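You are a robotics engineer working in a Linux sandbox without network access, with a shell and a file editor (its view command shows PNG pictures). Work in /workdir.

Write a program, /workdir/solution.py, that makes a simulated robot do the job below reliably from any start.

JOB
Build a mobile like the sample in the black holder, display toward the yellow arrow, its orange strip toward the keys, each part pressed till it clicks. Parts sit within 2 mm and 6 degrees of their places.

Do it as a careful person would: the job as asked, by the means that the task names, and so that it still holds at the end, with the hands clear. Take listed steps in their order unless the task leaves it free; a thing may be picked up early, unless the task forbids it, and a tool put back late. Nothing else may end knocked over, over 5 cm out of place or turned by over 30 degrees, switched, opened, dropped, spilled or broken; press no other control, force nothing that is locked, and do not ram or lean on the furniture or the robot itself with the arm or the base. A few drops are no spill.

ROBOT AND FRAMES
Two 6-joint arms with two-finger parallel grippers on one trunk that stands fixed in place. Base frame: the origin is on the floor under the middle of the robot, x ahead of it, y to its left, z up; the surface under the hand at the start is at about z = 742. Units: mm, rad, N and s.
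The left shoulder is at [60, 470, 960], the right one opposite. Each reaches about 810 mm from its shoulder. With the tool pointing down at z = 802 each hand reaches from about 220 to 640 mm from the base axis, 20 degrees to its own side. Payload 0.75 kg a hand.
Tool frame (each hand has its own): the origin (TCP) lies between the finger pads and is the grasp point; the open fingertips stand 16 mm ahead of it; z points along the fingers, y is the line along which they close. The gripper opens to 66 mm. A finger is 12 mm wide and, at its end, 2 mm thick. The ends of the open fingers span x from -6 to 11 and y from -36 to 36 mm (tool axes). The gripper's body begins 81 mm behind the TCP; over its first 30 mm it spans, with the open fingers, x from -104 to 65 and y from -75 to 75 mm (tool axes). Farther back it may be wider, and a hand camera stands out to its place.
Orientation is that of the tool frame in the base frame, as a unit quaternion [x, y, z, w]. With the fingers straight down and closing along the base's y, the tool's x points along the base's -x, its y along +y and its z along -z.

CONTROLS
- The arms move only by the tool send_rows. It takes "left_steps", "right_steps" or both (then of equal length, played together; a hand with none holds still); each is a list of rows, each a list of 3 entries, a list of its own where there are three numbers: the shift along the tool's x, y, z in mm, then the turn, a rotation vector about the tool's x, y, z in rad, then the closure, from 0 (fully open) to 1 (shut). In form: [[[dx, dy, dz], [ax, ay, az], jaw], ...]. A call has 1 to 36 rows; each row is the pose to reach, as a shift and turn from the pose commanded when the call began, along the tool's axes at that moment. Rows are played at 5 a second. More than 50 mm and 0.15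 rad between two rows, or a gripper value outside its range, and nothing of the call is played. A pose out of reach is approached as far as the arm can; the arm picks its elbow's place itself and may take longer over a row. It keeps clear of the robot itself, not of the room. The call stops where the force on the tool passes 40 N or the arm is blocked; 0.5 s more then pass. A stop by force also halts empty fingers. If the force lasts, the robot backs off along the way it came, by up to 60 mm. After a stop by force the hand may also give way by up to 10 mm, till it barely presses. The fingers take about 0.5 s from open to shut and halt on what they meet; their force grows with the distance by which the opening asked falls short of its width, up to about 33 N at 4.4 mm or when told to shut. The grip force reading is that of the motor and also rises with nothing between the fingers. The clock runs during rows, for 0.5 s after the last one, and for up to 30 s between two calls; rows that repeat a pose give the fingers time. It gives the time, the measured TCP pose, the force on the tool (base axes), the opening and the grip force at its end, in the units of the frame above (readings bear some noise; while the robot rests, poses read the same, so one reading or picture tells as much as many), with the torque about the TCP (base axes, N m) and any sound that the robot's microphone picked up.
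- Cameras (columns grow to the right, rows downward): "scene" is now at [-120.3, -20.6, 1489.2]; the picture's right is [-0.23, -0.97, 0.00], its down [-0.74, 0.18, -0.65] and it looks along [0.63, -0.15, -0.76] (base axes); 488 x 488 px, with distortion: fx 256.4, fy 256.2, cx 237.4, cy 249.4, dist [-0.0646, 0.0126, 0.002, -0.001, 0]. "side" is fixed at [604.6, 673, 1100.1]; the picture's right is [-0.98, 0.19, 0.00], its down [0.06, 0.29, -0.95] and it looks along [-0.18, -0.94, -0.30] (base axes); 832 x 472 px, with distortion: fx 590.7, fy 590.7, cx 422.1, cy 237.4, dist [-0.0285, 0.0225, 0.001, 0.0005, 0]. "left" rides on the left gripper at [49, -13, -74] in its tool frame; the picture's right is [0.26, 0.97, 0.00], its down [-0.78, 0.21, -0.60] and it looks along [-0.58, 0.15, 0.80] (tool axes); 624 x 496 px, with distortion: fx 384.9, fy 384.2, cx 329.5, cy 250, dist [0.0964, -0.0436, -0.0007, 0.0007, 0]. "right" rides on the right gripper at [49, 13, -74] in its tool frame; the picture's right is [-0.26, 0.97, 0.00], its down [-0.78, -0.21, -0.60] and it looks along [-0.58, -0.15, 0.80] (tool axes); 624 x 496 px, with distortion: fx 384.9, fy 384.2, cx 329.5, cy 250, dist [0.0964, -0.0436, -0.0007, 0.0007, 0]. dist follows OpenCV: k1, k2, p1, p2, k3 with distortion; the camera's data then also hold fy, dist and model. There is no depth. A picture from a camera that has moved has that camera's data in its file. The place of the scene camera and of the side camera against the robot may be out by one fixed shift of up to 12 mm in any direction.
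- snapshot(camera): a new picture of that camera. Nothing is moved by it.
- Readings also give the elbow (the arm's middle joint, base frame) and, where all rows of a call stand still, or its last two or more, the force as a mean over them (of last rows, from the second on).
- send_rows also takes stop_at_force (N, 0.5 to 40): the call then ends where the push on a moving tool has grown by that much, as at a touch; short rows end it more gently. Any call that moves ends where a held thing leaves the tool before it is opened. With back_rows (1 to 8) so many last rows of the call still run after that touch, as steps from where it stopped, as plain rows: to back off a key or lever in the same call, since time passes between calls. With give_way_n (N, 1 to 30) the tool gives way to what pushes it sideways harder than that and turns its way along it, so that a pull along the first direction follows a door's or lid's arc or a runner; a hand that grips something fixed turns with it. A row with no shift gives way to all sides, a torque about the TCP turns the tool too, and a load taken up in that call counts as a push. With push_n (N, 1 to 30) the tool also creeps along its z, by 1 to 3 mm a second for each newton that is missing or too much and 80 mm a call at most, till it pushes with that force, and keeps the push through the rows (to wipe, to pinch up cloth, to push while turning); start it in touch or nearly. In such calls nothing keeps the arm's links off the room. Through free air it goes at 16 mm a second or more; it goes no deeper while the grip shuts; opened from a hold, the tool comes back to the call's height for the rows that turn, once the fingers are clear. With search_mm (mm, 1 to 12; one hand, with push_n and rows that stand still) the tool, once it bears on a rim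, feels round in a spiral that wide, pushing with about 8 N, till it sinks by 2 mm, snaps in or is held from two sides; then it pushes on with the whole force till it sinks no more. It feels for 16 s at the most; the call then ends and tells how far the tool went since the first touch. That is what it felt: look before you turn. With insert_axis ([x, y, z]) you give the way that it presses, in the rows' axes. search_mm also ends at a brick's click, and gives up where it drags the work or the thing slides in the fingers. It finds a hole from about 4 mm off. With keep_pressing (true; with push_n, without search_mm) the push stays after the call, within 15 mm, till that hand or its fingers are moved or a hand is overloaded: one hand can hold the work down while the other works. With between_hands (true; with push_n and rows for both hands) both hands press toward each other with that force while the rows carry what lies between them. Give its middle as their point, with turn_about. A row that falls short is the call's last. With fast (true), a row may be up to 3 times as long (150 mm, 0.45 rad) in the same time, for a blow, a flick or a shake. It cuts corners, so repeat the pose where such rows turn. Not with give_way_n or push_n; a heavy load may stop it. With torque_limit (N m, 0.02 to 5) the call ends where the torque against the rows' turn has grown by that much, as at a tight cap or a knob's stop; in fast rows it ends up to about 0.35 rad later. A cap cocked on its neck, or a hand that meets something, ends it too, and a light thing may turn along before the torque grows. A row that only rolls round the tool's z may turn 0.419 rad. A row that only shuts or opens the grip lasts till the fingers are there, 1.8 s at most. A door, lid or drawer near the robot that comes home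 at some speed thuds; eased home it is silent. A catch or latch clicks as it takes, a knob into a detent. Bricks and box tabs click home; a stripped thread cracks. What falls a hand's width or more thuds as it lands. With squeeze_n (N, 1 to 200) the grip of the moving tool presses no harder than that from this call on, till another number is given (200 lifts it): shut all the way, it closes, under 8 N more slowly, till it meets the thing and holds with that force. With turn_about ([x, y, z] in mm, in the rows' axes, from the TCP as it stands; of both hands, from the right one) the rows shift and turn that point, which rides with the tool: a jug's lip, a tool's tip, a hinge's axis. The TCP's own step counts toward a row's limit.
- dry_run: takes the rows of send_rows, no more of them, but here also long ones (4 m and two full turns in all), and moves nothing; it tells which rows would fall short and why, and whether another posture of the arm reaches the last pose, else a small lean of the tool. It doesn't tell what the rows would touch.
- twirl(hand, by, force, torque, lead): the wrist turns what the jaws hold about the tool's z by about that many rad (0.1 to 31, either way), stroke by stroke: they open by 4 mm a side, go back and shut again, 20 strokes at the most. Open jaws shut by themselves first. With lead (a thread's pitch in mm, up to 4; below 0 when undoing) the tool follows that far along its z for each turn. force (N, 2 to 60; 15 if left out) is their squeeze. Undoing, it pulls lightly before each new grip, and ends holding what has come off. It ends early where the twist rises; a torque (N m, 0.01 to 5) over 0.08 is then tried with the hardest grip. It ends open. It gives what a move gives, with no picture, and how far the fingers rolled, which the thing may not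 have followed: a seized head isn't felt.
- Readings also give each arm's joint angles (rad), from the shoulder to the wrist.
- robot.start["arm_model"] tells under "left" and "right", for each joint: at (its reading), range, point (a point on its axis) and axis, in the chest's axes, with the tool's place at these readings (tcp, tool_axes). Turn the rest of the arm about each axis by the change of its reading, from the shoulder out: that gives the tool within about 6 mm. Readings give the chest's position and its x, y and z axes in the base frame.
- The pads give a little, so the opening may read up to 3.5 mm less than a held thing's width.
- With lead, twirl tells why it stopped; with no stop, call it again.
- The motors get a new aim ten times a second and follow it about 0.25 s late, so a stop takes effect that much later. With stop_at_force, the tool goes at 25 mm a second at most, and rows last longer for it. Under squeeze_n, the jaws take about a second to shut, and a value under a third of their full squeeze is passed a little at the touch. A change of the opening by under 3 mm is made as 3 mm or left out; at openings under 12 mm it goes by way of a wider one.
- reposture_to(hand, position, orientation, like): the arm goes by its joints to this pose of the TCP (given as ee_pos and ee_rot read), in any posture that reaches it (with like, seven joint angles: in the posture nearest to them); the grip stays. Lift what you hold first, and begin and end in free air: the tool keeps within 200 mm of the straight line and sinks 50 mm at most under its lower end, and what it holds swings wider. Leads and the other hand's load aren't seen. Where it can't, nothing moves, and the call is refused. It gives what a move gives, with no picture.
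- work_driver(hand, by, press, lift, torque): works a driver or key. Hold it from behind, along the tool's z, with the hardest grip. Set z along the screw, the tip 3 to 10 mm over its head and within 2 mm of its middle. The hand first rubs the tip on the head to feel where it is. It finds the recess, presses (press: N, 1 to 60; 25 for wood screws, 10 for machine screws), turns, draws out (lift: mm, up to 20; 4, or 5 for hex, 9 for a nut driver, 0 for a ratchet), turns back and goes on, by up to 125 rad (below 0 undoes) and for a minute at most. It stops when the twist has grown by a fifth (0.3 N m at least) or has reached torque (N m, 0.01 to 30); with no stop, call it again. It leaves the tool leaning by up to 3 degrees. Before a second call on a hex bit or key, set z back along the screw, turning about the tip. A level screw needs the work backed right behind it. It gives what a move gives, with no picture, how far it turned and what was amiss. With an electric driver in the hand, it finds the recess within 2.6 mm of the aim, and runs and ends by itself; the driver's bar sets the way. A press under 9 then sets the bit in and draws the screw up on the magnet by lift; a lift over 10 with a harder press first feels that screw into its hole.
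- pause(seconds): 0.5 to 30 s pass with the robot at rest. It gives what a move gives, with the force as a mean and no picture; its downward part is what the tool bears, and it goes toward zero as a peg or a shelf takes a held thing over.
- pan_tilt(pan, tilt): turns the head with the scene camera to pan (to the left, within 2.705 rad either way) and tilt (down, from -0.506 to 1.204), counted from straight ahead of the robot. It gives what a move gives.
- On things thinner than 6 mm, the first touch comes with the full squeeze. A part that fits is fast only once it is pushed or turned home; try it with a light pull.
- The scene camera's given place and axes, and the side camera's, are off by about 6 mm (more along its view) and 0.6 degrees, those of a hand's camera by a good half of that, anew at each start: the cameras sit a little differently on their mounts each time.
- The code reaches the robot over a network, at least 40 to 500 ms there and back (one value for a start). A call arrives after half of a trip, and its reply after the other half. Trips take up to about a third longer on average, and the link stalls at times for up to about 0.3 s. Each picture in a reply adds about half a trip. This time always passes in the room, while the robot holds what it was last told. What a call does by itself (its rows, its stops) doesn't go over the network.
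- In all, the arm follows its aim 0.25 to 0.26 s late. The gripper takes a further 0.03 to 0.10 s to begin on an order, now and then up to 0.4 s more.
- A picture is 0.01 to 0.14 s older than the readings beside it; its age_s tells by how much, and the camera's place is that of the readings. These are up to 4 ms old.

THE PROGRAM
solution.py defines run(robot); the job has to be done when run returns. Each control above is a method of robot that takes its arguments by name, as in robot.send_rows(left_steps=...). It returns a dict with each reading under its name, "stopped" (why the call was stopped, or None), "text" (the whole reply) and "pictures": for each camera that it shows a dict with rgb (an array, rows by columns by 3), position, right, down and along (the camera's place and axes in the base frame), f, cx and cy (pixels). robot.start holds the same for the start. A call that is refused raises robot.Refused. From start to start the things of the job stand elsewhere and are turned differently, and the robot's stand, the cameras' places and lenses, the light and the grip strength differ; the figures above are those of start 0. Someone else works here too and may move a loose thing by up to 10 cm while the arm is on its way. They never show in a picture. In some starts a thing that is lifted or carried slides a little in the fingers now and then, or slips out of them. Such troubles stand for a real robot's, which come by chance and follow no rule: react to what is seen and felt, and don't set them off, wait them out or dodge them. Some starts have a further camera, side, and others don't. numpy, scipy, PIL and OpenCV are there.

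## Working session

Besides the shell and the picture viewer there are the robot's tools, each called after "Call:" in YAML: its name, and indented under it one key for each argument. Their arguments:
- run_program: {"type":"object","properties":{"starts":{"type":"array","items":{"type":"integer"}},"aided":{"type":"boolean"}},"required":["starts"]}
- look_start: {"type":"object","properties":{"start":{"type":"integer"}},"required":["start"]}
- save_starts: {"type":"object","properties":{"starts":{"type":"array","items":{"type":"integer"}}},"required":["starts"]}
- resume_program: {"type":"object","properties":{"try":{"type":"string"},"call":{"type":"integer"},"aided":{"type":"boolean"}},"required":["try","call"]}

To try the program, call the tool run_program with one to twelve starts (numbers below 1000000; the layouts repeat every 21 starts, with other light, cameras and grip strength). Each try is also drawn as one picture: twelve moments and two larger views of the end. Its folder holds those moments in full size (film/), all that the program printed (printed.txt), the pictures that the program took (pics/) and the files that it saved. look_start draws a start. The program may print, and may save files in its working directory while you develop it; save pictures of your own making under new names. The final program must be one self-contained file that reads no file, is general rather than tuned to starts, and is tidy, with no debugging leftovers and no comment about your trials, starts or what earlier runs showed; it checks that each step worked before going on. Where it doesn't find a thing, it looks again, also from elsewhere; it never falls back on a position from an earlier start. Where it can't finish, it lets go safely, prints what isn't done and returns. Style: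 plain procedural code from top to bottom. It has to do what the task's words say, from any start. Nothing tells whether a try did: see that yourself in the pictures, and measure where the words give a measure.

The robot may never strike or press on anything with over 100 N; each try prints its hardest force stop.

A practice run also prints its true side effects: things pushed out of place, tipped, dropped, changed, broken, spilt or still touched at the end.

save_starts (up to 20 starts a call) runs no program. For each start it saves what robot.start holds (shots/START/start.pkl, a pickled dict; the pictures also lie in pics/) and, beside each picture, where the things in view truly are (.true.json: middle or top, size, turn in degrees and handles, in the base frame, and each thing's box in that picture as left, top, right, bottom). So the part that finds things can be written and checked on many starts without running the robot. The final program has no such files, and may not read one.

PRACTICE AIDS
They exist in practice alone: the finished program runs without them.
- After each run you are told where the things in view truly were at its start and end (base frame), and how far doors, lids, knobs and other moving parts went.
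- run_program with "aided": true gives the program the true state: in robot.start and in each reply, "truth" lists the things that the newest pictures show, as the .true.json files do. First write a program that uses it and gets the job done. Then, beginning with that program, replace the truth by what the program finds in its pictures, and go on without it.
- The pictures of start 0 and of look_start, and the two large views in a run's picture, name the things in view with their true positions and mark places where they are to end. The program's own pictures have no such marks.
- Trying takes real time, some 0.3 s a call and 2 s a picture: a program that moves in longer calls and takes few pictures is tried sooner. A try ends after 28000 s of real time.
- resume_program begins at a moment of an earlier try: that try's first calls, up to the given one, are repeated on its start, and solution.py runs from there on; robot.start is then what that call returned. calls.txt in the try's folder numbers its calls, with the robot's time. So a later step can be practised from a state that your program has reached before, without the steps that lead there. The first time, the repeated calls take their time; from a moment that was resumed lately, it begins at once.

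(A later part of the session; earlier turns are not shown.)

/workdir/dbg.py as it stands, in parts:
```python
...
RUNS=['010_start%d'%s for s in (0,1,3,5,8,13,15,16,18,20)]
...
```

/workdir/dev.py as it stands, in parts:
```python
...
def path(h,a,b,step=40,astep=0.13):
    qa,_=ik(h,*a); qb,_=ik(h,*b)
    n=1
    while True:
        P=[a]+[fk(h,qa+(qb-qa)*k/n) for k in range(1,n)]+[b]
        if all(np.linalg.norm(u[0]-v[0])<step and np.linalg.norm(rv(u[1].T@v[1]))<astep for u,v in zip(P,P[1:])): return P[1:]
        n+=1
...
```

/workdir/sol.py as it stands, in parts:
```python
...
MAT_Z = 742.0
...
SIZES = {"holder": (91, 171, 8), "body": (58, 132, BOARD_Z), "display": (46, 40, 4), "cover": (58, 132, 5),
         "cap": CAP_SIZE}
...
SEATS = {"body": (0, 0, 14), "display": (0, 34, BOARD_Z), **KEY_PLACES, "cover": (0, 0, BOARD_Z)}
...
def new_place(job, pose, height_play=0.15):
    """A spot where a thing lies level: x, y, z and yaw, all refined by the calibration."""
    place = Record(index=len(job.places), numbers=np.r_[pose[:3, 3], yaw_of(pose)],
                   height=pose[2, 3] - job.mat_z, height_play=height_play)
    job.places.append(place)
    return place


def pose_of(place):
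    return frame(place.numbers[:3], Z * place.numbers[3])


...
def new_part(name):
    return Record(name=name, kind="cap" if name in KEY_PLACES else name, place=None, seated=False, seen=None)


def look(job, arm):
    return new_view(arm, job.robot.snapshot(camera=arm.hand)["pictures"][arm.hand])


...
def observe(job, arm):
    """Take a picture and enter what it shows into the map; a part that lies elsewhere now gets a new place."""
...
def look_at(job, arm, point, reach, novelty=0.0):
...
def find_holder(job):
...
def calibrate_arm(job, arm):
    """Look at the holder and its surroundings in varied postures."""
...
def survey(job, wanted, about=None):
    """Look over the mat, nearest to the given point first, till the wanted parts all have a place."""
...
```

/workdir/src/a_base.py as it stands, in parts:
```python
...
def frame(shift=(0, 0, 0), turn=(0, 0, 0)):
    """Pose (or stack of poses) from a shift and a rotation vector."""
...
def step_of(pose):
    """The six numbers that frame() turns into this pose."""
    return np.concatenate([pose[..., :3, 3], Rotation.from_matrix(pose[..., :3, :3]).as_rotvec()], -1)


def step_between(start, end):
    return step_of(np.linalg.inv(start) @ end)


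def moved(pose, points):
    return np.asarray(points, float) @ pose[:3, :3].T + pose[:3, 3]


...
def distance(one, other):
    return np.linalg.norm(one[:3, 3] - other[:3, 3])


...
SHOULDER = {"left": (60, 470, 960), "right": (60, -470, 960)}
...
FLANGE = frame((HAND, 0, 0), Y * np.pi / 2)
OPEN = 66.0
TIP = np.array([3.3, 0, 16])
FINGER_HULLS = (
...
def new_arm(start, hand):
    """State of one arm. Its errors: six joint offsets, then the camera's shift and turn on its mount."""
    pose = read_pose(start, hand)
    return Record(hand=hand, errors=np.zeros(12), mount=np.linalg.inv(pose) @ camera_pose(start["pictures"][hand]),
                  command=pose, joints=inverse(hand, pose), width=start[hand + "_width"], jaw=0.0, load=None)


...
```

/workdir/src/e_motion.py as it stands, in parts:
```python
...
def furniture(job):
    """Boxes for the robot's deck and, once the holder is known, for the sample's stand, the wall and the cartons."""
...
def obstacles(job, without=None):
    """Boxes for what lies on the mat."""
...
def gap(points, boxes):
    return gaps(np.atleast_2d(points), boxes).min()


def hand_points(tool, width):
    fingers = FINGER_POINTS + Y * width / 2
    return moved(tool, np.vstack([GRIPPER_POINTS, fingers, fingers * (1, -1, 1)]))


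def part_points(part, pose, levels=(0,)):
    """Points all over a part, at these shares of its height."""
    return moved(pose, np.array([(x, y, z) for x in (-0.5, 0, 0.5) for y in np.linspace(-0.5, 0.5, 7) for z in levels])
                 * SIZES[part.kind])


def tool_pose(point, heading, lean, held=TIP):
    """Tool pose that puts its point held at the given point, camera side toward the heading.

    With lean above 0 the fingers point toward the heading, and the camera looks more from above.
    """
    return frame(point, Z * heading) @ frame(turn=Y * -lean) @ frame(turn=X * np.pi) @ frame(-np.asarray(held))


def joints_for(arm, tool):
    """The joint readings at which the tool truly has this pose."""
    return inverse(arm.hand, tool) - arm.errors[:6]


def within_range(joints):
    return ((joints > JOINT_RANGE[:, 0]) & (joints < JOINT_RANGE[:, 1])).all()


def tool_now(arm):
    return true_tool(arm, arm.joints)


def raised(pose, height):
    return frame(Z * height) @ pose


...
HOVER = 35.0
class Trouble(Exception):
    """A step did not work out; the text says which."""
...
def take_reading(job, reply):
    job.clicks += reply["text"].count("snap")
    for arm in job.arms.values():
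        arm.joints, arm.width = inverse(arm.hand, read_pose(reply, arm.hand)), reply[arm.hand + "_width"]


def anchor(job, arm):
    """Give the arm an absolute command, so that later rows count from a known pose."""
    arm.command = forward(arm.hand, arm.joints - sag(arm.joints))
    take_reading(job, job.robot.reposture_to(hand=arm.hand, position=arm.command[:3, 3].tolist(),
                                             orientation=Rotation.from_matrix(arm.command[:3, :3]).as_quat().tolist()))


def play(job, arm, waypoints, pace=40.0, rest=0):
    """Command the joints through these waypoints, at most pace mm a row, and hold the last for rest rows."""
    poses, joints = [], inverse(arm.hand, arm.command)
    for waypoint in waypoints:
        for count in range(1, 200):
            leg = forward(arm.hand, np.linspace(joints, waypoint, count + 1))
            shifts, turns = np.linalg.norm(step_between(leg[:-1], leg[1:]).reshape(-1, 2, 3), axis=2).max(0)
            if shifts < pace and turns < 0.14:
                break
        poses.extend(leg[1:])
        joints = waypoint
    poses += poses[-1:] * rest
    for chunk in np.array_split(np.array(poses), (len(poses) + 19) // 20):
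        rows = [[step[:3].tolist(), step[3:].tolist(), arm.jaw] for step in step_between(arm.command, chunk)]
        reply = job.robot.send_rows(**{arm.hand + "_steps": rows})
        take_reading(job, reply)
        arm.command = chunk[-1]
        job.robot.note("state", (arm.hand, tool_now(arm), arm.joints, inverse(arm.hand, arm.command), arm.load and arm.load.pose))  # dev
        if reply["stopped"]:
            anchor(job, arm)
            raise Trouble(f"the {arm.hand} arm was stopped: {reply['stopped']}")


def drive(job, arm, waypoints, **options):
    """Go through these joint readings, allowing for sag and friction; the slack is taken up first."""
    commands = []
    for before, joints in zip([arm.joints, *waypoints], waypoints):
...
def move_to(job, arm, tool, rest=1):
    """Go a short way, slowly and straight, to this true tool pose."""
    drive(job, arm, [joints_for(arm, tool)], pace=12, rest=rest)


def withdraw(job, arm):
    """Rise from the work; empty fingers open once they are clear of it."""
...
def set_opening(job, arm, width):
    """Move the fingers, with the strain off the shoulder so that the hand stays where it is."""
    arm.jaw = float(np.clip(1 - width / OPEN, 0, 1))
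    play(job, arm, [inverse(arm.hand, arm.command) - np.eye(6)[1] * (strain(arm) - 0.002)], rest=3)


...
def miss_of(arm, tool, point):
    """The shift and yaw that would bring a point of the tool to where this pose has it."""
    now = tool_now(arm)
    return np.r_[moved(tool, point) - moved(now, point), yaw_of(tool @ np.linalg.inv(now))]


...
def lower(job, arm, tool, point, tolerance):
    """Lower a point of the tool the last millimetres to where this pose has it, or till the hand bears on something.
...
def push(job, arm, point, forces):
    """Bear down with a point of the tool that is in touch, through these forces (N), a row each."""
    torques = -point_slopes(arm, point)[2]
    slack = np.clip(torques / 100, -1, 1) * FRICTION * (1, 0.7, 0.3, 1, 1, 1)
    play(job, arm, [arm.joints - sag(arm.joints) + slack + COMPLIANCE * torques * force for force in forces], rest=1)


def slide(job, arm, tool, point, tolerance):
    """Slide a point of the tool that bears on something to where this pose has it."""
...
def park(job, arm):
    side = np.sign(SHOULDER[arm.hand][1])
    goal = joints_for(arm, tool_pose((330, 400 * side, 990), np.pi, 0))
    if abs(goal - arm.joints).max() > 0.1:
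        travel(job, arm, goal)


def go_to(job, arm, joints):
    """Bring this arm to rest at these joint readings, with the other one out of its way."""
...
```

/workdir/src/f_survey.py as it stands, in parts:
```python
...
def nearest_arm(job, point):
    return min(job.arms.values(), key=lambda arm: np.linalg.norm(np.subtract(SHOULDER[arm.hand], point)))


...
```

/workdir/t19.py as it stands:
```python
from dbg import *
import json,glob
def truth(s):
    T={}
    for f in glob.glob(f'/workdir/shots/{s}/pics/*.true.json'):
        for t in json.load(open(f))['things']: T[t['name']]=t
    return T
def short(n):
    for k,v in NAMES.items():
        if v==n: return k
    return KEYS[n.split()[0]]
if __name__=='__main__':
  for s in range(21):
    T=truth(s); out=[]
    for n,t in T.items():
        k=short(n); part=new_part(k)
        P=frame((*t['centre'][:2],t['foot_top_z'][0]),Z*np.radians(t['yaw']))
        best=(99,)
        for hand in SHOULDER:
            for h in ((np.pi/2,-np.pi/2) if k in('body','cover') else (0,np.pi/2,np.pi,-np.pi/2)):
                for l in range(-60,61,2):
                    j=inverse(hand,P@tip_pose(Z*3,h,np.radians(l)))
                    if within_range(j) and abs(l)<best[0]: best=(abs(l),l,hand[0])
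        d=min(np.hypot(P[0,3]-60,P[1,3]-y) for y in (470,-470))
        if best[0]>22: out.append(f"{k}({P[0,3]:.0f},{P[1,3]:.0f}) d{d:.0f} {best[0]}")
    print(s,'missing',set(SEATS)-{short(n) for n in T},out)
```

```bash
cd /workdir && cat > src/g_assemble.py <<'E'
# ---------------------------------------------------------------- choosing grips

GRIP_SPOT = {"body": (0, 0, 1.8), "display": (0, 0, 1.7), "cap": (0, 0, 3.6), "cover": (0, 13.8, 1.2)}
PRESS_SPOT = {"display": (0, 0, 4), "cap": (0, 0, 6.6), "cover": (0, 13.8, 5)}
PROUD = {"body": 0.0, "display": 1.0, "cap": 1.2, "cover": 1.0}
HEADINGS = np.arange(4) * np.pi / 2
LEANS = np.radians((-32, -26, -20, -14, -8, -3, 3, 8, 14, 20, 26, 32, 35, 38))


def lowest_corner(lean):
    return TIP - X * np.sign(lean) * 5.85


def tip_pose(point, heading, lean):
    """Tool pose with the fingertips' lowest corner at the point's height, their bearing part right over it."""
    inward = 5.85 * max(0.0, 1 - abs(lean) / 0.61)
    held = lowest_corner(lean) + X * np.sign(lean) * inward
    return tool_pose(np.add(point, Z * inward * np.sin(abs(lean))), heading, lean, held)


def grips(part, skews=(0.0,)):
    """Ways to hold a part: the tool's pose in the part's frame, the opening, and how much less sure the hold is."""
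    width, length, _ = SIZES[part.kind]
    return [Record(tool=tip_pose(GRIP_SPOT[part.kind], heading + skew, lean), heading=heading,
                   opening=min(OPEN, across + 12), cost=2 * (lean - 0.05) ** 2 + 3 * abs(skew))
            for heading, side in zip(HEADINGS, (length, width) * 2) for skew in skews for lean in LEANS
            for across in [side / np.cos(skew) + 11.7 * np.tan(abs(skew))] if across < OPEN - 3.5]


def work_cost(arm, tool, opening, tall, low=None):
    """How awkward it is to work in this pose and above it; infinite where the arm or the fingers don't get there."""
    joints = joints_for(arm, tool)
    if not within_range(joints):
        return np.inf
    above, points = joints_for(arm, raised(tool, HOVER)), hand_points(tool, opening)
    room = gap(points, low) if low else np.inf
    if not within_range(above) or gap(points, tall) < 12 or room < 1:
        return np.inf
    return 4 * max(0, 0.95 - min(joints[2], above[2])) ** 2 + max(0, 0.7 - joints[4]) ** 2 + 1 / room


def ranked(options):
    return sorted((option for option in options if option[0] < np.inf), key=lambda option: option[0])


def seat_of(job, part):
    base = job.holder if part.kind == "body" else job.parts["body"]
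    return pose_of(base.place) @ frame(SEATS[part.name])


def seat_grips(job, part):
    """Cost, arm and grip of each way to hold the part in its seat, the best first."""
    seat, tall = seat_of(job, part), furniture(job)
    return ranked((grip.cost + work_cost(arm, seat @ grip.tool, grip.opening, tall), arm, grip)
                  for arm in job.arms.values() for grip in grips(part))


def plan_move(job, part):
    """Arm and grip to pick the part up with, and whether they also serve at its seat."""
    pose, tall, low = pose_of(part.place), furniture(job), obstacles(job, part)
    ends = seat_grips(job, part)
    direct = ranked((cost + work_cost(arm, pose @ grip.tool, grip.opening, tall, low), arm, grip)
                    for cost, arm, grip in ends)
    starts = ranked((grip.cost + work_cost(arm, pose @ grip.tool, grip.opening, tall, low), arm, grip)
                    for arm in job.arms.values() for grip in grips(part, (0, -0.2, 0.2, -0.42, 0.42)))
    if not starts or not ends:
        raise Trouble(f"no grip reaches the {part.name}")
    if direct and direct[0][0] < starts[0][0] + ends[0][0] + 0.6:
        return *direct[0][1:], True
    return *starts[0][1:], False


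def free_spot(job, arm):
    """A pose on the mat for the held part, from which one grip takes it to its seat."""
    part, held = arm.load.part, np.linalg.inv(arm.load.pose)
    tall, low, holder = furniture(job), obstacles(job), pose_of(job.holder.place)
    ends = list({(other.hand, grip.heading): (cost, other, grip)
                 for cost, other, grip in seat_grips(job, part)[::-1]}.values())
    options = []
    for spot in [(x, y, 0) for x in range(-210, 211, 35) for y in range(-140, 106, 35)]:
        for yaw in np.radians(range(0, 360, 30)):
            pose = holder @ frame(spot, Z * yaw)
            points = part_points(part, pose)
            if gap(points, low + tall) > 18 and points[:, 0].min() > 230:
                cost = work_cost(arm, pose @ held, min(OPEN, arm.width + 14), tall, low)
                if cost < np.inf:
                    onward = min(rest + work_cost(other, pose @ grip.tool, grip.opening, tall, low)
                                 for rest, other, grip in ends)
                    options.append((cost + min(onward, 9) + np.hypot(*spot[:2]) / 1000, pose))
    if not options:
        raise Trouble(f"there is no free spot for the {part.name}")
    return ranked(options)[0][1]


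# ---------------------------------------------------------------- handling

def hover(job, arm, tool):
    """Go above this tool pose and look."""
    go_to(job, arm, joints_for(arm, raised(tool, HOVER)))
    return observe(job, arm)


def look_closely(job, arm, part, tool):
    """Go above the part for a tool pose given in its frame. Tells whether it still lies where it was thought to."""
    expected = pose_of(part.place)
    view = hover(job, arm, expected @ tool)
    if part.seen is not view:
        view = look_at(job, nearest_arm(job, expected[:3, 3]), expected[:3, 3], 200, 0.5)
        if not view or part.seen is not view:
            part.place, part.last_spot = None, expected[:3, 3]
        return False
    change = step_between(expected, pose_of(part.place))
    return np.linalg.norm(change[:3]) < 8 and abs(change[5]) < 0.2


def unsettle(job, part):
    """A part that was touched may have shifted, so its next sighting starts afresh."""
    play = (0.7, 0.7, 0.15, 0.007) if part.seated else (100, 100, part.place.play[2], 1)
    part.place = new_place(job, pose_of(part.place), part.place.height, play)


def pick_up(job, part, arm, grip):
    """Grip the part and lift it. Tells whether it was still there to be taken."""
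    if not look_closely(job, arm, part, grip.tool):
        return False
    pose = pose_of(part.place)
    tool = pose @ grip.tool
    if gap(hand_points(tool, grip.opening), obstacles(job, part)) < 0.5:
        return False
    arm.jaw = 1 - grip.opening / OPEN
    move_to(job, arm, raised(tool, 9), rest=2)
    miss = lower(job, arm, tool, TIP, 1.0)
    unsettle(job, part)
    if miss[2] < -1 or np.hypot(*miss[:2]) > 2.5:
        raise Trouble(f"the fingers did not get down to the {part.name}")
    set_opening(job, arm, 0)
    job.robot.note("grip", (part.name, miss, miss_of(arm, tool, TIP), arm.width, grip.opening))  # dev
    if arm.width < EMPTY:
        raise Trouble(f"the fingers missed the {part.name}")
    held = np.linalg.inv(tool_now(arm)) @ pose
    held[1, 3] = np.linalg.inv(grip.tool)[1, 3]
    arm.load, part.place = Record(part=part, pose=held, sure=False), None
    withdraw(job, arm)
    return True


def let_go(job, arm, height, height_play):
    """Open the fingers a little over the part, which then lies at this height above the mat, and rise."""
    load, opening = arm.load, min(OPEN, arm.width + 7)
    pose = tool_now(arm) @ load.pose
    set_opening(job, arm, opening)
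    if arm.width < opening - 2:
        set_opening(job, arm, 0)
        raise Trouble(f"the fingers had no room to let go of the {load.part.name}")
    arm.load, load.part.place = None, new_place(job, pose, height, (100, 100, height_play, 1))
    withdraw(job, arm)


def touch_down(job, arm, tool, point, tolerance):
    """Lower a point of the tool till it bears lightly about where this pose has it."""
    lower(job, arm, raised(tool, -1), point, tolerance)
    push(job, arm, point, (4,))


def put_aside(job, arm):
    """Lay the held part on a free spot of the mat."""
    for _ in range(3):
        pose = free_spot(job, arm)
        hover(job, arm, pose @ np.linalg.inv(arm.load.pose))
        if gap(part_points(arm.load.part, pose), obstacles(job)) > 14:
            break
    tool, middle = pose @ np.linalg.inv(arm.load.pose), arm.load.pose[:3, 3]
    move_to(job, arm, raised(tool, 7))
    lower(job, arm, raised(tool, -0.5), middle, 3.0)
    let_go(job, arm, 0.0, 0.15)


def set_in(job, arm):
    """Lay the held part into its seat. Tells whether it got there; if not it is still held."""
    load, part = arm.load, arm.load.part
    hover(job, arm, seat_of(job, part) @ np.linalg.inv(load.pose))
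    if not load.sure:
        return False
    pose = raised(seat_of(job, part), PROUD[part.kind])
    tool, middle, boxes = pose @ np.linalg.inv(load.pose), load.pose[:3, 3], obstacles(job)
    fall = next((height for height in np.arange(0, 8, 0.25)
                 if gap(hand_points(raised(tool, height), arm.width + 7), boxes) > 0.8), 8)
    move_to(job, arm, raised(tool, fall + 8))
    if fall:
        miss = lower(job, arm, raised(tool, fall), middle, 0.4)
    else:
        for _ in range(3):
            touch_down(job, arm, tool, middle, 0.8)
            slide(job, arm, tool, middle, 0.3)
            miss = miss_of(arm, tool, middle)
            if miss[2] > -1.6:
                break
    job.robot.note("set_in", (part.name, fall, miss, step_between(pose, tool_now(arm) @ load.pose)))  # dev
    if part.kind != "body":
        unsettle(job, job.parts["body"])
    if np.hypot(*miss[:2]) > 1.2 or miss[2] < -1.6 or (fall and miss[2] > 0.9):
        withdraw(job, arm)
        return False
    let_go(job, arm, pose[2, 3] - job.mat_z, 0.3)
    part.presses = 0
    return True


def move_part(job, part):
    """Take a loose part to its seat, or to a spot where it can be gripped better."""
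    arm, grip, direct = plan_move(job, part)
    job.robot.note("plan", (part.name, arm.hand, direct, grip.heading, grip.cost, step_of(grip.tool), pose_of(part.place)))  # dev
    if pick_up(job, part, arm, grip) and not (direct and any(set_in(job, arm) for _ in range(3))):
        put_aside(job, arm)


def in_seat(job, part):
    """Whether the part lies near enough to its seat to be eased in and pressed."""
    offset = step_between(seat_of(job, part), pose_of(part.place))
    return np.hypot(*offset[:2]) < 4 and abs(offset[2]) < 4 and abs(offset[5]) < 0.25


def press(job, part):
    """Press a part that lies in its seat till it clicks, with the corner of the shut fingertips."""
    seat, tall = seat_of(job, part), furniture(job)
    options = ranked((work_cost(arm, seat @ tool, OPEN, tall) + 2 * (lean - 0.1) ** 2
                      + 0.5 * abs(joints_for(arm, seat @ tool) - arm.joints).max(), arm, tool, lowest_corner(lean))
                     for arm in job.arms.values() for heading in HEADINGS for lean in LEANS if abs(lean) > 0.1
                     for tool in [tool_pose(PRESS_SPOT[part.kind], heading, lean, lowest_corner(lean))])
    _, arm, tool, corner = options[0]
    if not look_closely(job, arm, part, tool) or not in_seat(job, part):
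        return
    pose, seat, clicks = pose_of(part.place), seat_of(job, part), job.clicks
    job.robot.note("lies", (part.name, part.presses, step_between(seat, pose)))  # dev
    part.presses += 1
    arm.jaw = 1.0
    move_to(job, arm, raised(pose @ tool, 7), rest=3)
    touch_down(job, arm, pose @ tool, corner, 0.6)
    job.robot.note("touch", (part.name, miss_of(arm, pose @ tool, corner)))  # dev
    if np.hypot(*step_between(seat, pose)[:2]) > 0.6:
        slide(job, arm, seat @ np.linalg.inv(pose) @ tool_now(arm), corner, 0.35)
    for forces in ((10, 16), (20, 24), (28, 32)):
        push(job, arm, corner, forces)
        job.robot.note("push", (part.name, forces, miss_of(arm, seat @ tool, corner), job.clicks - clicks))  # dev
        if job.clicks > clicks:
            part.seated = True
            break
    unsettle(job, part)
    unsettle(job, job.parts["body"])
    withdraw(job, arm)


def check_body(job, body):
    """The body has no catch: it is home when it lies flat between the holder's brackets."""
    _, arm, grip = min(seat_grips(job, body), key=lambda way: distance(tool_now(way[1]), seat_of(job, body)))
    if look_closely(job, arm, body, grip.tool):
        offset = step_between(seat_of(job, body), pose_of(body.place))
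        job.robot.note("lies", (body.name, 0, offset))  # dev
        body.seated = np.hypot(*offset[:2]) < 1.5 and abs(offset[2]) < 1 and abs(offset[5]) < 0.025
        body.presses = MOST_PRESSES


# ---------------------------------------------------------------- the job

MOST_PRESSES = 3


def recover(job):
    """After a step that went wrong, get each hand empty and clear of the work."""
    for arm in job.arms.values():
        if moved(tool_now(arm), TIP)[2] < job.mat_z + 45:
            if not arm.load and arm.width > EMPTY:
                set_opening(job, arm, arm.width + 4)
            withdraw(job, arm)
        if arm.load:
            put_aside(job, arm)


def fit_part(job, part):
    """Work on one part, a step at a time as its state asks, till it is home."""
    troubled = False
    for _ in range(20):
        try:
            job.robot.tag = part.name  # dev
            if troubled:
                recover(job)
            troubled = False
            if not part.place:
                survey(job, [part], job.holder.place.numbers[:3] if part.last_spot is None else part.last_spot)
                if not part.place:
                    break
            elif not in_seat(job, part) or part.presses >= MOST_PRESSES:
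                move_part(job, part)
            elif part.kind == "body":
                check_body(job, part)
            else:
                press(job, part)
        except Trouble as trouble:
            print(f"{part.name}: {trouble}")
            troubled = True
        if part.seated:
            return
    raise Trouble(f"the {part.name} could not be " + ("fitted" if part.place else "found"))


def run(robot):
    job = Record(robot=robot, arms={hand: new_arm(robot.start, hand) for hand in SHOULDER}, places=[], sightings=[],
                 mat_z=MAT_Z, holder=new_part("holder"), parts={name: new_part(name) for name in SEATS}, rest=None,
                 clicks=0)
    job = robot.resumed(job)  # dev
    try:
        for arm in job.arms.values():
            anchor(job, arm)
        if not job.holder.place:  # dev-block
            find_holder(job)
            for arm in job.arms.values():
                calibrate_arm(job, arm)
            survey(job, job.parts.values(), job.holder.place.numbers[:3])
        for part in job.parts.values():
            if part.seated: continue  # dev
            robot.checkpoint(job, part.name)  # dev
            fit_part(job, part)
    except Trouble as trouble:
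        print(f"Stopped: {trouble}. Not fitted:", ", ".join(part.name for part in job.parts.values() if not part.seated))
    try:
        recover(job)
        for arm in job.arms.values():
            park(job, arm)
    except Trouble as trouble:
        print(f"The hands are not clear: {trouble}")
E
python - <<'E'
def sub(f,a,b,n=1):
    s=open(f).read(); assert a in s,(f,a); open(f,'w').write(s.replace(a,b,n))
sub('/workdir/src/a_base.py',"OPEN = 66.0\n","OPEN, EMPTY = 66.0, 2.5\n")
sub('/workdir/src/e_motion.py','''        if reply["stopped"]:
            anchor(job, arm)
''','''        if reply["stopped"]:
            anchor(job, arm)
        if arm.load and arm.width < EMPTY:
            part, arm.load = arm.load.part, None
            part.last_spot = np.r_[tool_now(arm)[:2, 3], job.mat_z]
            raise Trouble(f"the {part.name} slipped out of the fingers")
        if reply["stopped"]:
''')
E
cat > harness.py <<'E'
# dev only: logs every call of the program
import pickle, time, numpy as np
class Spy:
    def __init__(s,robot,ck=None): s._r=robot; s.start=robot.start; s.Refused=robot.Refused; s.log=[('start',{},robot.start,'')]; s.tag=''; s.t0=time.time(); s.ck=ck; s.n=0
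    def __getattr__(s,n):
        f=getattr(s._r,n)
        def call(**k):
            r=f(**k); s.n+=1; s.log.append((n,k,r,s.tag)); return r
        return call
    def note(s,n,x): s.log.append((n,{'n':s.n},pickle.loads(pickle.dumps(x)),s.tag))
    def resumed(s,job):
        if not s.ck: return job
        job=pickle.load(open('/workdir/runs/'+s.ck,'rb')); job.robot=s; s.n=job.n
        import sol; sol.take_reading(job,{**s.start,'text':''}) if 'left_ee_pos' in s.start else None
        return job
    def checkpoint(s,job,name):
        name={'*':'star','#':'hash'}.get(name,name); parts=[job.holder,*job.parts.values()]; seen=[p.seen for p in parts]
        for p in parts: p.seen=None
        job.robot=None; job.n=s.n; pickle.dump(job,open(f'ck_{name}.pkl','wb')); job.robot=s
        for p,v in zip(parts,seen): p.seen=v
        s.note('checkpoint',name); s.job=job
    def save(s):
        if hasattr(s,'job'): s.checkpoint(s.job,'last')
        pickle.dump(s.log,open('log.pkl','wb')); print('calls',s.n,'real %.0fs cpu %.0fs'%(time.time()-s.t0,time.process_time()))
E
cat > build.py <<'E'
import glob,re,sys,shutil
def source(): return ''.join(open(f).read() for f in sorted(glob.glob('/workdir/src/*.py'))).rstrip()+'\n'
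def final():
    out=[]; indent=None
    for line in source().split('\n'):
        depth=len(line)-len(line.lstrip())
        if indent is not None and depth<=indent: indent=None
        if line.endswith('# dev-block'): indent=depth; continue
        if line.endswith('# dev'): continue
        out.append(line[4:] if indent is not None else line)
    return '\n'.join(out)
def dev(ck=None):
    open('/workdir/sol.py','w').write(source())
    open('/workdir/solution.py','w').write(f'''import sys
sys.path.insert(0,'/workdir')
import sol, harness
def run(robot):
    spy=harness.Spy(robot,{ck!r})
    try: sol.run(spy)
    finally: spy.save()
''')
if __name__=='__main__':
    if sys.argv[1:]==['final']: open('/workdir/solution.py','w').write(final())
    else: dev(*sys.argv[1:])
E
python build.py && python -m pyflakes sol.py 2>&1 | head
```

```text
python3.13: No module named pyflakes
```

```bash
cd /workdir && cat > t30.py <<'E'
from t19 import *
for run in RUNS[:4]:
    old,place,rec=pickle.load(open(f'runs/{run}/fit.pkl','rb')); s=int(run.split('start')[1]); T=truth(s)
    job=Record(robot=Record(note=lambda *a:None),arms=old.arms,places=[],sightings=[],mat_z=742.,holder=new_part('holder'),parts={n:new_part(n) for n in SEATS},rest=None,clicks=0)
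    job.holder.place=new_place(job,pose_of(place['holder']),0)
    for n,t in T.items():
        k=short(n); job.parts[k].place=new_place(job,frame((*t['centre'][:2],0),Z*np.radians(t['yaw'])),11.*(k=='display'))
    job.rest=job.parts['display'].place; out=[]; t0=time.time()
    for part in job.parts.values():
        if not part.place: 
            out.append(part.name+'?')
        else:
          for _ in range(4):
            try: arm,grip,direct=plan_move(job,part)
            except Trouble as e: out.append(str(e)); break
            lean=np.degrees(np.arcsin(np.hypot(*grip.tool[:2,2])))
            out.append(f"{part.name}:{arm.hand[0]}{lean:.0f}{'!' if direct else ''}")
            if direct: break
            arm.load=Record(part=part,pose=np.linalg.inv(grip.tool)); part.place=None; arm.width=grip.opening-13
            P=free_spot(job,arm); part.place=new_place(job,P,0); arm.load=None
        S=seat_of(job,part); part.place=new_place(job,S,S[2,3]-742); part.seated=True
    print(s,'%.0fs'%(time.time()-t0),*out)
E
OPENBLAS_NUM_THREADS=1 python t30.py
```

```text
0 16s body:l3 body:l3 body:l3 body:l3 display:l38! call:r26! end:r20! 1:r20! 2:r26! 3:r14! 4:r20! 5:r14! 6:r20 6:r14! 7:r14! 8:r14! 9:r8! *:r14 *:r14! 0:l14 0:r8! #:r3! cover?
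1 12s body:l20! display:l8! call:l32 call:l3! end:r20! 1:r20! 2:l8! 3:l20! 4:r14! 5:r20! 6:r26 6:l14! 7:r14! 8:r20! 9:l14! *:r8! 0:l32 0:l8! #:l8 #:r8! cover?
3 12s body:l14! display:l8! call:r20! end:l14! 1:l26! 2:l20! 3:r14 3:l14! 4:r14! 5:r20! 6:l32 6:l14! 7:r38 7:r14! 8:r14! 9:r26! *:r14! 0:r20! #:r8! cover?
5 8s body:l3 body:r26! display:l38 display:r32! call:r26! end:r26! 1:r20! 2:r14! 3:r20! 4:r20! 5:r14! 6:r14! 7:r14! no grip reaches the 8 9:r8! *:r14! 0:l26! #:r8! cover?
```

```bash
cd /workdir && cat > t31.py <<'E'
from t19 import *
def mkjob(s):
    old,place,rec=pickle.load(open(f'runs/010_start{s}/fit.pkl','rb')); T=truth(s)
    job=Record(robot=Record(note=lambda *a:None),arms=old.arms,places=[],sightings=[],mat_z=742.,holder=new_part('holder'),parts={n:new_part(n) for n in SEATS},rest=None,clicks=0)
    job.holder.place=new_place(job,pose_of(place['holder']),0)
    for n,t in T.items():
        k=short(n); job.parts[k].place=new_place(job,frame((*t['centre'][:2],0),Z*np.radians(t['yaw'])),11.*(k=='display'))
    job.rest=job.parts['display'].place; return job
if __name__=='__main__':
  job=mkjob(0); b=job.parts['body']
  for c,a,g in seat_grips(job,b): print('%.2f'%c,a.hand,np.degrees(g.heading),np.degrees(np.arcsin(-g.tool[:2,2]@[np.cos(g.heading),np.sin(g.heading)])), joints_for(a,seat_of(job,b)@g.tool))
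  H=pose_of(job.holder.place)
  print({k:step_between(H,pose_of(p.place))[:2].round() for k,p in job.parts.items() if p.place})
  job=mkjob(5); p=job.parts['8']; print(p.place.numbers,[a.errors[:6] for a in job.arms.values()])
  for g in grips(p,(0,-.2,.2,-.42,.42)):
    for a in job.arms.values():
        j=joints_for(a,pose_of(p.place)@g.tool)
        if j[2]>0.25: print(a.hand,j,joints_for(a,raised(pose_of(p.place)@g.tool,35))[2],gap(hand_points(pose_of(p.place)@g.tool,g.opening),furniture(job)),gap(hand_points(pose_of(p.place)@g.tool,g.opening),obstacles(job,p)))
E
OPENBLAS_NUM_THREADS=1 python t31.py; python - <<'E'
import pickle
s=pickle.load(open('/workdir/shots/0/start.pkl','rb'))
for j in s['arm_model']['right']['joints'] if 'joints' in s['arm_model']['right'] else s['arm_model']['right'].items(): print(j)
E
```

```text
0.31 right 90.0 -19.999999999999996 [ 0.92 -0.39  0.78 -0.35  0.98 -2.14]
0.35 right 90.0 -26.0 [ 0.95 -0.43  0.88 -0.49  0.89 -2.01]
0.44 right 90.0 -13.999999999999998 [ 0.89 -0.35  0.66 -0.23  1.1  -2.25]
0.50 right 270.0 19.999999999999996 [ 0.91 -0.38  0.75 -0.34  1.    0.98]
0.52 right 90.0 -32.0 [ 0.98 -0.45  0.96 -0.66  0.82 -1.85]
0.55 right 270.0 26.0 [ 0.94 -0.42  0.85 -0.48  0.9   1.11]
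0.63 right 90.0 -35.0 [ 0.99 -0.45  0.99 -0.75  0.8  -1.77]
0.66 right 270.0 13.999999999999998 [ 0.88 -0.33  0.62 -0.23  1.12  0.88]
0.74 right 270.0 32.0 [ 0.97 -0.44  0.94 -0.65  0.83  1.26]
0.75 right 90.0 -38.00000000000001 [ 1.   -0.45  1.02 -0.84  0.78 -1.67]
0.88 right 90.0 -8.0 [ 0.86 -0.28  0.51 -0.13  1.24 -2.33]
1.19 left 90.0 -38.00000000000001 [-1.01 -0.26  0.62  0.6   0.98  1.75]
1.21 left 90.0 -35.0 [-0.99 -0.25  0.57  0.52  1.02  1.82]
1.28 left 90.0 -32.0 [-0.98 -0.23  0.51  0.44  1.06  1.89]
1.66 left 270.0 32.0 [-0.97 -0.22  0.47  0.43  1.08 -1.23]
{'body': array([-176.,  -43.]), 'display': array([-123.,  138.]), 'call': array([ -30., -126.]), 'end': array([386.,  41.]), '1': array([342., -50.]), '2': array([199., 150.]), '3': array([ 227., -133.]), '4': array([302.,  93.]), '5': array([ 267., -145.]), '6': array([126., 124.]), '7': array([136.,   4.]), '8': array([ -79., -166.]), '9': array([168., -58.]), '*': array([125.,  92.]), '0': array([-129.,   59.]), '#': array([ 173., -181.])}
[612.   -91.   742.     2.62] [array([ 0.,  0., -0., -0., -0.,  0.]), array([ 0.01,  0.01, -0.02, -0.01,  0.01, -0.05])]
right [ 0.71 -0.17  0.43 -0.48  0.96  1.08] 0.4399871157690253 -3.13758360529539 15.867771544062709
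right [ 0.52 -0.28  0.65  0.41  0.74 -0.71] 0.6569865497590097 10.104635231134466 26.4707366847835
right [ 0.53 -0.2   0.45  0.28  0.93 -0.58] 0.44484006669022896 10.396249599355968 26.76939323328962
right [ 0.55 -0.32  0.74  0.27  0.63 -0.41] 0.7406359562729787 10.867414094415318 23.209402893900457
right [ 0.56 -0.24  0.54  0.17  0.84 -0.31] 0.539225891915077 11.148464355721623 23.68424487239776
right [ 0.49 -0.2   0.5   0.49  0.9  -0.93] 0.5060121267637337 7.2957501092413395 27.986245854860858
right [ 0.59 -0.34  0.77  0.04  0.57 -0.  ] 0.7749004584910981 8.228382930089008 22.18508411531755
right [ 0.59 -0.26  0.58  0.03  0.79  0.01] 0.5760232087990029 8.57684421292418 22.822427398120652
right [ 0.77 -0.06  0.25 -0.64  1.12 -1.78] 0.2912105002408267 -2.2052310798461576 9.5781864280641
right [ 0.7  -0.09  0.25 -0.35  1.11 -2.18] 0.2535248581203985 -2.180641515350544 35.17613298122116
right [ 0.72 -0.19  0.49 -0.49  0.94 -2.03] 0.4963694845202962 -3.23127892685352 24.100355970714645
right [ 0.73 -0.22  0.56 -0.57  0.88 -1.96] 0.5747882833970561 -3.684055574817421 16.868418828218523
right [ 0.74 -0.24  0.63 -0.66  0.83 -1.87] 0.6427130401135543 -3.3299342858777123 9.578186428063987
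right [ 0.53 -0.23  0.52  0.29  0.89  2.54] 0.5198236356949906 10.318361659049572 26.862561021824423
right [ 0.51 -0.3   0.7   0.43  0.71  2.41] 0.7062116667288045 10.031144847255817 26.060375346142525
right [ 0.5  -0.32  0.77  0.52  0.64  2.32] 0.7788859314846193 9.962448072349844 19.28978026291684
right [ 0.49 -0.34  0.83  0.63  0.57  2.2 ] 0.8451806513630253 10.279539504437267 13.046601720808692
right [ 0.57 -0.15  0.33  0.12  1.05  2.88] 0.320697111167725 11.593849070612935 24.758495388143988
right [ 0.56 -0.27  0.61  0.18  0.8   2.81] 0.608451304816386 11.084911995786506 24.277259222230075
right [ 0.55 -0.34  0.78  0.28  0.6   2.71] 0.7893392699608435 10.811090713453357 23.786224931638806
right [ 0.54 -0.36  0.85  0.36  0.51  2.64] 0.8621969080213767 10.769749146663214 23.53998560654218
right [ 0.54 -0.38  0.92  0.46  0.42  2.53] 0.9295375398768653 11.044474084320134 21.083037114616726
right [ 0.5  -0.14  0.34  0.36  1.04  2.33] 0.34474137307255115 7.529667915727828 28.09977686494591
right [ 0.48 -0.22  0.55  0.5   0.88  2.18] 0.5589899465759043 7.215316867725818 25.53064100949811
right [ 0.47 -0.25  0.62  0.59  0.81  2.1 ] 0.6344710646877225 7.140130101842658 18.36604363393387
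right [ 0.46 -0.27  0.69  0.68  0.76  2.01] 0.7011418098478512 7.487178115385518 11.296120065205738
right [ 0.59 -0.17  0.38  0.02  1.01  3.16] 0.3699883394899509 9.128851461279803 24.59137030717852
right [ 0.59 -0.29  0.64  0.03  0.76  3.15] 0.6438030359526079 8.499001360835523 23.936168747818225
right [ 0.59 -0.35  0.82  0.04  0.54  3.14] 0.8236174471801048 8.159449016768715 23.27201651856271
right [ 0.59 -0.38  0.89  0.05  0.44  3.13] 0.8968309826384468 8.110032093367765 18.268418828218568
right [ 0.59 -0.39  0.95  0.07  0.34  3.11] 0.9648226189468647 8.448740340976482 10.978186428064031
right [ 0.44 -0.1   0.32  0.6   1.08  1.96] 0.33900615997459826 3.7132473234138956 18.32828391543091
right [ 0.43 -0.13  0.4   0.67  1.02  1.89] 0.4239779391439248 4.0772376345487515 11.181115412963623
('at', [0.45379, -0.06458, 0.0, 1.89421, 0.00122, 1.33186, 0.44977])
('range', [[-3.05433, 3.05433], [-1.81514, 1.22173], [0.0, 0.0], [0.03491, 3.10669], [-3.05433, 3.05433], [-1.8326, 2.19911], [-3.05433, 3.05433]])
('point', [[60.0, -470.0, -48.0], [60.0, -470.0, 0.0], [60.0, -470.0, 0.0], [96.0, -452.4, 303.2], [269.8, -367.7, 252.1], [356.7, -325.3, 226.5], [354.8, -326.1, 121.7]])
('axis', [[0.0, 0.0, 1.0], [-0.4384, 0.8988, 0.0], [0.0, 0.0, 0.0], [-0.4384, 0.8988, 0.0], [0.8689, 0.4238, -0.2558], [-0.4381, 0.8989, 0.0012], [-0.0182, -0.0076, -0.9998]])
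('slides', [False, False, False, False, False, False, False])
('tcp', [353.1, -326.8, 26.8])
('tool_axes', [[-0.9998, -0.0028, 0.0175], [-0.0029, 1.0, -0.0075], [-0.0174, -0.0076, -0.9998]])
```

```bash
cd /workdir && cat > ed.py <<'E'
def sub(f,a,b,n=1):
    import glob
    f=glob.glob(f'/workdir/src/{f}*.py')[0]; s=open(f).read(); assert a in s,(f,a); open(f,'w').write(s.replace(a,b,n))
E
python - <<'E'
from ed import sub
sub('e','''    return moved(pose, np.array([(x, y, z) for x in (-0.5, 0, 0.5) for y in np.linspace(-0.5, 0.5, 7) for z in levels])
                 * SIZES[part.kind])''','''    shares = np.meshgrid(np.linspace(-0.5, 0.5, 5), np.linspace(-0.5, 0.5, 9), levels)
    return moved(pose, np.stack(shares, -1).reshape(-1, 3) * SIZES[part.kind])''')
sub('g','''    room = gap(points, low) if low else np.inf
    if not within_range(above) or gap(points, tall) < 12 or room < 1:
''','''    room = min(gap(points, tall) - 5, gap(points, low) if low else np.inf)
    if not within_range(above) or room < 1:
''')
sub('g','''    options = []
    for spot in [(x, y, 0) for x in range(-210, 211, 35) for y in range(-140, 106, 35)]:
        for yaw in np.radians(range(0, 360, 30)):
            pose = holder @ frame(spot, Z * yaw)
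            points = part_points(part, pose)
            if gap(points, low + tall) > 18 and points[:, 0].min() > 230:
                cost = work_cost(arm, pose @ held, min(OPEN, arm.width + 14), tall, low)
                if cost < np.inf:
                    onward = min(rest + work_cost(other, pose @ grip.tool, grip.opening, tall, low)
                                 for rest, other, grip in ends)
                    options.append((cost + min(onward, 9) + np.hypot(*spot[:2]) / 1000, pose))
    if not options:
        raise Trouble(f"there is no free spot for the {part.name}")
    return ranked(options)[0][1]
''','''    options = []
    for x, y, yaw in np.random.default_rng(0).uniform((-220, -150, 0), (220, 130, 2 * np.pi), (6000, 3)):
        pose = holder @ frame((x, y, 0), Z * yaw)
        points = part_points(part, pose)
        room = gap(points, low + tall)
        if room > 10 and on_mat(job, points):
            cost = work_cost(arm, pose @ held, min(OPEN, arm.width + 14), tall, low)
            if cost < np.inf:
                onward = min(rest + work_cost(other, pose @ grip.tool, grip.opening, tall, low)
                             for rest, other, grip in ends)
                options.append((cost + min(onward, 9) + 3 / room + np.hypot(x, y) / 1000, pose))
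        if len(options) == 300:
            break
    if not options:
        raise Trouble(f"there is no free spot for the {part.name}")
    return ranked(options)[0][1]
''')
sub('g','''def free_spot(''','''def on_mat(job, points):
    """Whether these points lie well within the mat and ahead of the robot's deck."""
    x, y, _ = moved(np.linalg.inv(pose_of(job.holder.place)), points).T
    return abs(x).max() < 255 and y.min() > -190 and points[:, 0].min() > 230


def free_spot(''')
sub('g',"obstacles(job)) > 14:","obstacles(job)) > 8:")
E
sed -i 's/RUNS\[:4\]/RUNS/' t30.py; OPENBLAS_NUM_THREADS=1 python t30.py
```

```text
0 28s body:l3 body:l3 body:l3 body:l3 display:l38! call:r26! end:r20! 1:r20! 2:r26! 3:r14! 4:r20! 5:r14! 6:r20 6:r14! 7:r14! 8:r14! 9:r8! *:r14 *:r14! 0:l14 0:r14! #:r3! cover?
1 23s body:l14! display:l8! call:l32 call:l3! end:r20! 1:r20! 2:l8! 3:l20! 4:r14! 5:r20! 6:r26 6:l14! 7:r14! 8:r20! 9:l14! *:r8! 0:l32 0:l14! #:l8 #:r8! cover?
3 18s body:l14! display:l8! call:r20! end:l14! 1:l26! 2:l20! 3:r14 3:l14! 4:r14! 5:r20! 6:l32 6:l14! 7:r38 7:r14! 8:r14! 9:r26! *:r14! 0:r20! #:r8! cover?
5 16s body:l3 body:r26! display:l38 display:r26! call:r26! end:r26! 1:r20! 2:r14! 3:r20! 4:r20! 5:r14! 6:r14! 7:r14! 8:r35 8:r14! 9:r8! *:r14! 0:l26! #:r8! cover?
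8 17s body:l3 body:r20! display:l8 display:r32! call:r32 call:r26! end:r20! 1:r26! 2:r20! 3:r14! 4:r20! 5:r20! 6:r14! 7:r20! 8:r14! 9:r8! *:r14! 0:r14! #:r8! cover?
13 11s body:r3! display:l26 display:r8! call:r3! end:r20! 1:r3! 2:r20! 3:r3! 4:r14! 5:r3! 6:r3! 7:r3! 8:l32! 9:r26! *:r3! 0:r3! #:r8! cover?
15 22s body:l8! display:l8! call:r26! end:l8 end:l14! 1:r20 1:l8! 2:r20! 3:r20! 4:l32 4:l8! 5:r14! 6:r32! 7:r38 7:r14! 8? 9:l14! *:r8 *:r14! 0:l26! #:l26! cover:l14!
16 15s body:l8! display:l14! call:r20 call:l8! end? 1:r3 1:l3! 2:l8! 3:r14 3:l3! 4:r20! 5:r20! 6:r20! 7:l14! 8:l3! 9:r8! *:l38! 0:l20! #:l3! cover:l8!
18 18s body:r14! display:l20! call:r20! end:r20! 1:r20! 2:l3 2:r20! 3:r14! 4:r32 4:r14! 5:r14! 6:r38 6:r14! 7:r14! 8:r20! 9:r32 9:r14! *:r8! 0:r14! #:r38 #:r8! cover?
20 24s body:l3 body:l3 body:l3 body:l3 display:l38! call:r26! end:l3 end:r20! 1:r20! 2:r20! 3:r14! 4:r20! 5:r14! 6:r8! 7:r20! 8:r14! 9:r8! *:r14! 0:r14! #:r8! cover?
```

```bash
cd /workdir && python - <<'E'
from ed import sub
s=open('src/g_assemble.py').read()
a=s.index('def plan_move'); b=s.index('# ---------------------------------------------------------------- handling')
s=s[:a]+'''def on_mat(job, points):
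    """Whether these points lie well within the mat and ahead of the robot's deck."""
    x, y, _ = moved(np.linalg.inv(pose_of(job.holder.place)), points).T
    return abs(x).max() < 255 and y.min() > -190 and points[:, 0].min() > 230


def free_spots(job, part):
    """Cost and pose of free spots on the mat, first those from which one grip takes the part to its seat."""
    tall, low, holder = furniture(job), obstacles(job, part), pose_of(job.holder.place)
    ends = list({(arm.hand, grip.heading, grip.cost // 0.3): (cost, arm, grip)
                 for cost, arm, grip in seat_grips(job, part)[::-1]}.values())
    spots = []
    for x, y, yaw in np.random.default_rng(0).uniform((-220, -150, 0), (220, 130, 2 * np.pi), (8000, 3)):
        pose = holder @ frame((x, y, 0), Z * yaw)
        points = part_points(part, pose)
        room = gap(points, low + tall)
        if room > 10 and on_mat(job, points):
            onward = min(cost + work_cost(arm, pose @ grip.tool, grip.opening, tall, low) for cost, arm, grip in ends)
            spots.append((min(onward, 9) + 3 / room + np.hypot(x, y) / 1000, pose))
        if len(spots) == 300:
            break
    return ranked(spots)


def plan_move(job, part):
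    """Arm and grip to pick the part up with, and whether they also serve at its seat."""
    pose, tall, low = pose_of(part.place), furniture(job), obstacles(job, part)
    ends = seat_grips(job, part)
    starts = ranked((grip.cost + work_cost(arm, pose @ grip.tool, grip.opening, tall, low), arm, grip)
                    for arm in job.arms.values() for grip in grips(part, (0, -0.2, 0.2, -0.42, 0.42)))
    if not starts or not ends:
        raise Trouble(f"no grip reaches the {part.name}")
    plans = ranked((cost + work_cost(arm, pose @ grip.tool, grip.opening, tall, low), arm, grip, True)
                   for cost, arm, grip in ends)
    if not plans or plans[0][0] > starts[0][0] + ends[0][0] + DETOUR:
        spots = free_spots(job, part)[:60]
        plans += [(cost + onward + work_cost(arm, spot @ grip.tool, grip.opening, tall, low) + DETOUR, arm, grip, False)
                  for cost, arm, grip in starts[:50] for onward, spot in spots]
    return ranked(plans + [(99, *starts[0][1:], False)])[0][1:]


'''+s[b:]
open('src/g_assemble.py','w').write(s)
sub('g','''    for _ in range(3):
        pose = free_spot(job, arm)
''','''    for _ in range(3):
        tall, low, held = furniture(job), obstacles(job), np.linalg.inv(arm.load.pose)
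        spots = ranked((cost + work_cost(arm, spot @ held, min(OPEN, arm.width + 14), tall, low), spot)
                       for cost, spot in free_spots(job, arm.load.part))
        if not spots:
            raise Trouble(f"there is no free spot for the {arm.load.part.name}")
        pose = spots[0][1]
''')
sub('g',"HEADINGS =","DETOUR = 0.5\nHEADINGS =")
sub('g',"pose @ np.linalg.inv(arm.load.pose))\n        if gap","pose @ held)\n        if gap")
s=open('t30.py').read().replace("P=free_spot(job,arm);","P=ranked((c+work_cost(arm,sp@grip.tool,grip.opening,furniture(job),obstacles(job)),sp) for c,sp in free_spots(job,part))[0][1];"); open('t30.py','w').write(s)
E
OPENBLAS_NUM_THREADS=1 python t30.py
```

```text
0 43s body:l38! display:l38! call:r26! end:r20! 1:r20! 2:r26! 3:r14! 4:r20! 5:r14! 6:r20 6:r14! 7:r14! 8:r14! 9:r8! *:r14 *:r14! 0:l38 0:l20! #:r3! cover?
1 40s body:l14! display:l8! call:l32 call:l3! end:r20! 1:r20! 2:l8! 3:l20! 4:r14! 5:r20! 6:r26 6:l14! 7:r14! 8:r20! 9:l14! *:r8! 0:l32 0:l14! #:l8 #:l14! cover?
3 28s body:l14! display:l8! call:r20! end:l14! 1:l26! 2:l20! 3:r14 3:l14! 4:r14! 5:r20! 6:l32 6:l14! 7:r38 7:r14! 8:r14! 9:r26! *:r14! 0:r20! #:r8! cover?
5 24s body:l38! display:l38 display:r26! call:r26! end:r26! 1:r20! 2:r14! 3:r20! 4:r20! 5:r14! 6:r14! 7:r14! 8:r32 8:r14! 9:r8! *:r14! 0:l26! #:r8! cover?
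8 23s body:l3 body:r20! display:l8 display:r32! call:r32 call:r26! end:r20! 1:r26! 2:r20! 3:r14! 4:r20! 5:r20! 6:r14! 7:r20! 8:r14! 9:r8! *:r14! 0:r14! #:r8! cover?
13 14s body:r3! display:l26 display:r8! call:r3! end:r20! 1:r3! 2:r20! 3:r3! 4:r14! 5:r3! 6:r3! 7:r3! 8:l32! 9:r26! *:r3! 0:r3! #:r8! cover?
15 45s body:l8! display:l8! call:r26! end:l8 end:l14! 1:r20 1:l8! 2:r20! 3:r20! 4:l32 4:l8! 5:r14! 6:r32! 7:r38! 8? 9:l14! *:r3! 0:l26! #:l26! cover:l14!
16 42s body:l8! display:l14! call:r20 call:l3! end? 1:r3 1:l3! 2:l8! 3:r14 3:l3! 4:r20! 5:r20! 6:r20! 7:l14! 8:l3! 9:r8! *:l38! 0:l20! #:l3! cover:l8!
18 52s body:r14! display:l20! call:r20! end:r20! 1:r20! 2:l20! 3:r14! 4:r32 4:r14! 5:r14! 6:r38 6:r14! 7:r14! 8:r20! 9:r32 9:r14! *:r8! 0:r14! #:r38 #:r8! cover?
20 27s body:l3 body:r35! display:l38! call:r26! end:r20! 1:r20! 2:r20! 3:r14! 4:r20! 5:r14! 6:r8! 7:r20! 8:r14! 9:r8! *:r14! 0:r14! #:r8! cover?
```

```bash
cd /workdir && python build.py
```

```text
(no output)
```

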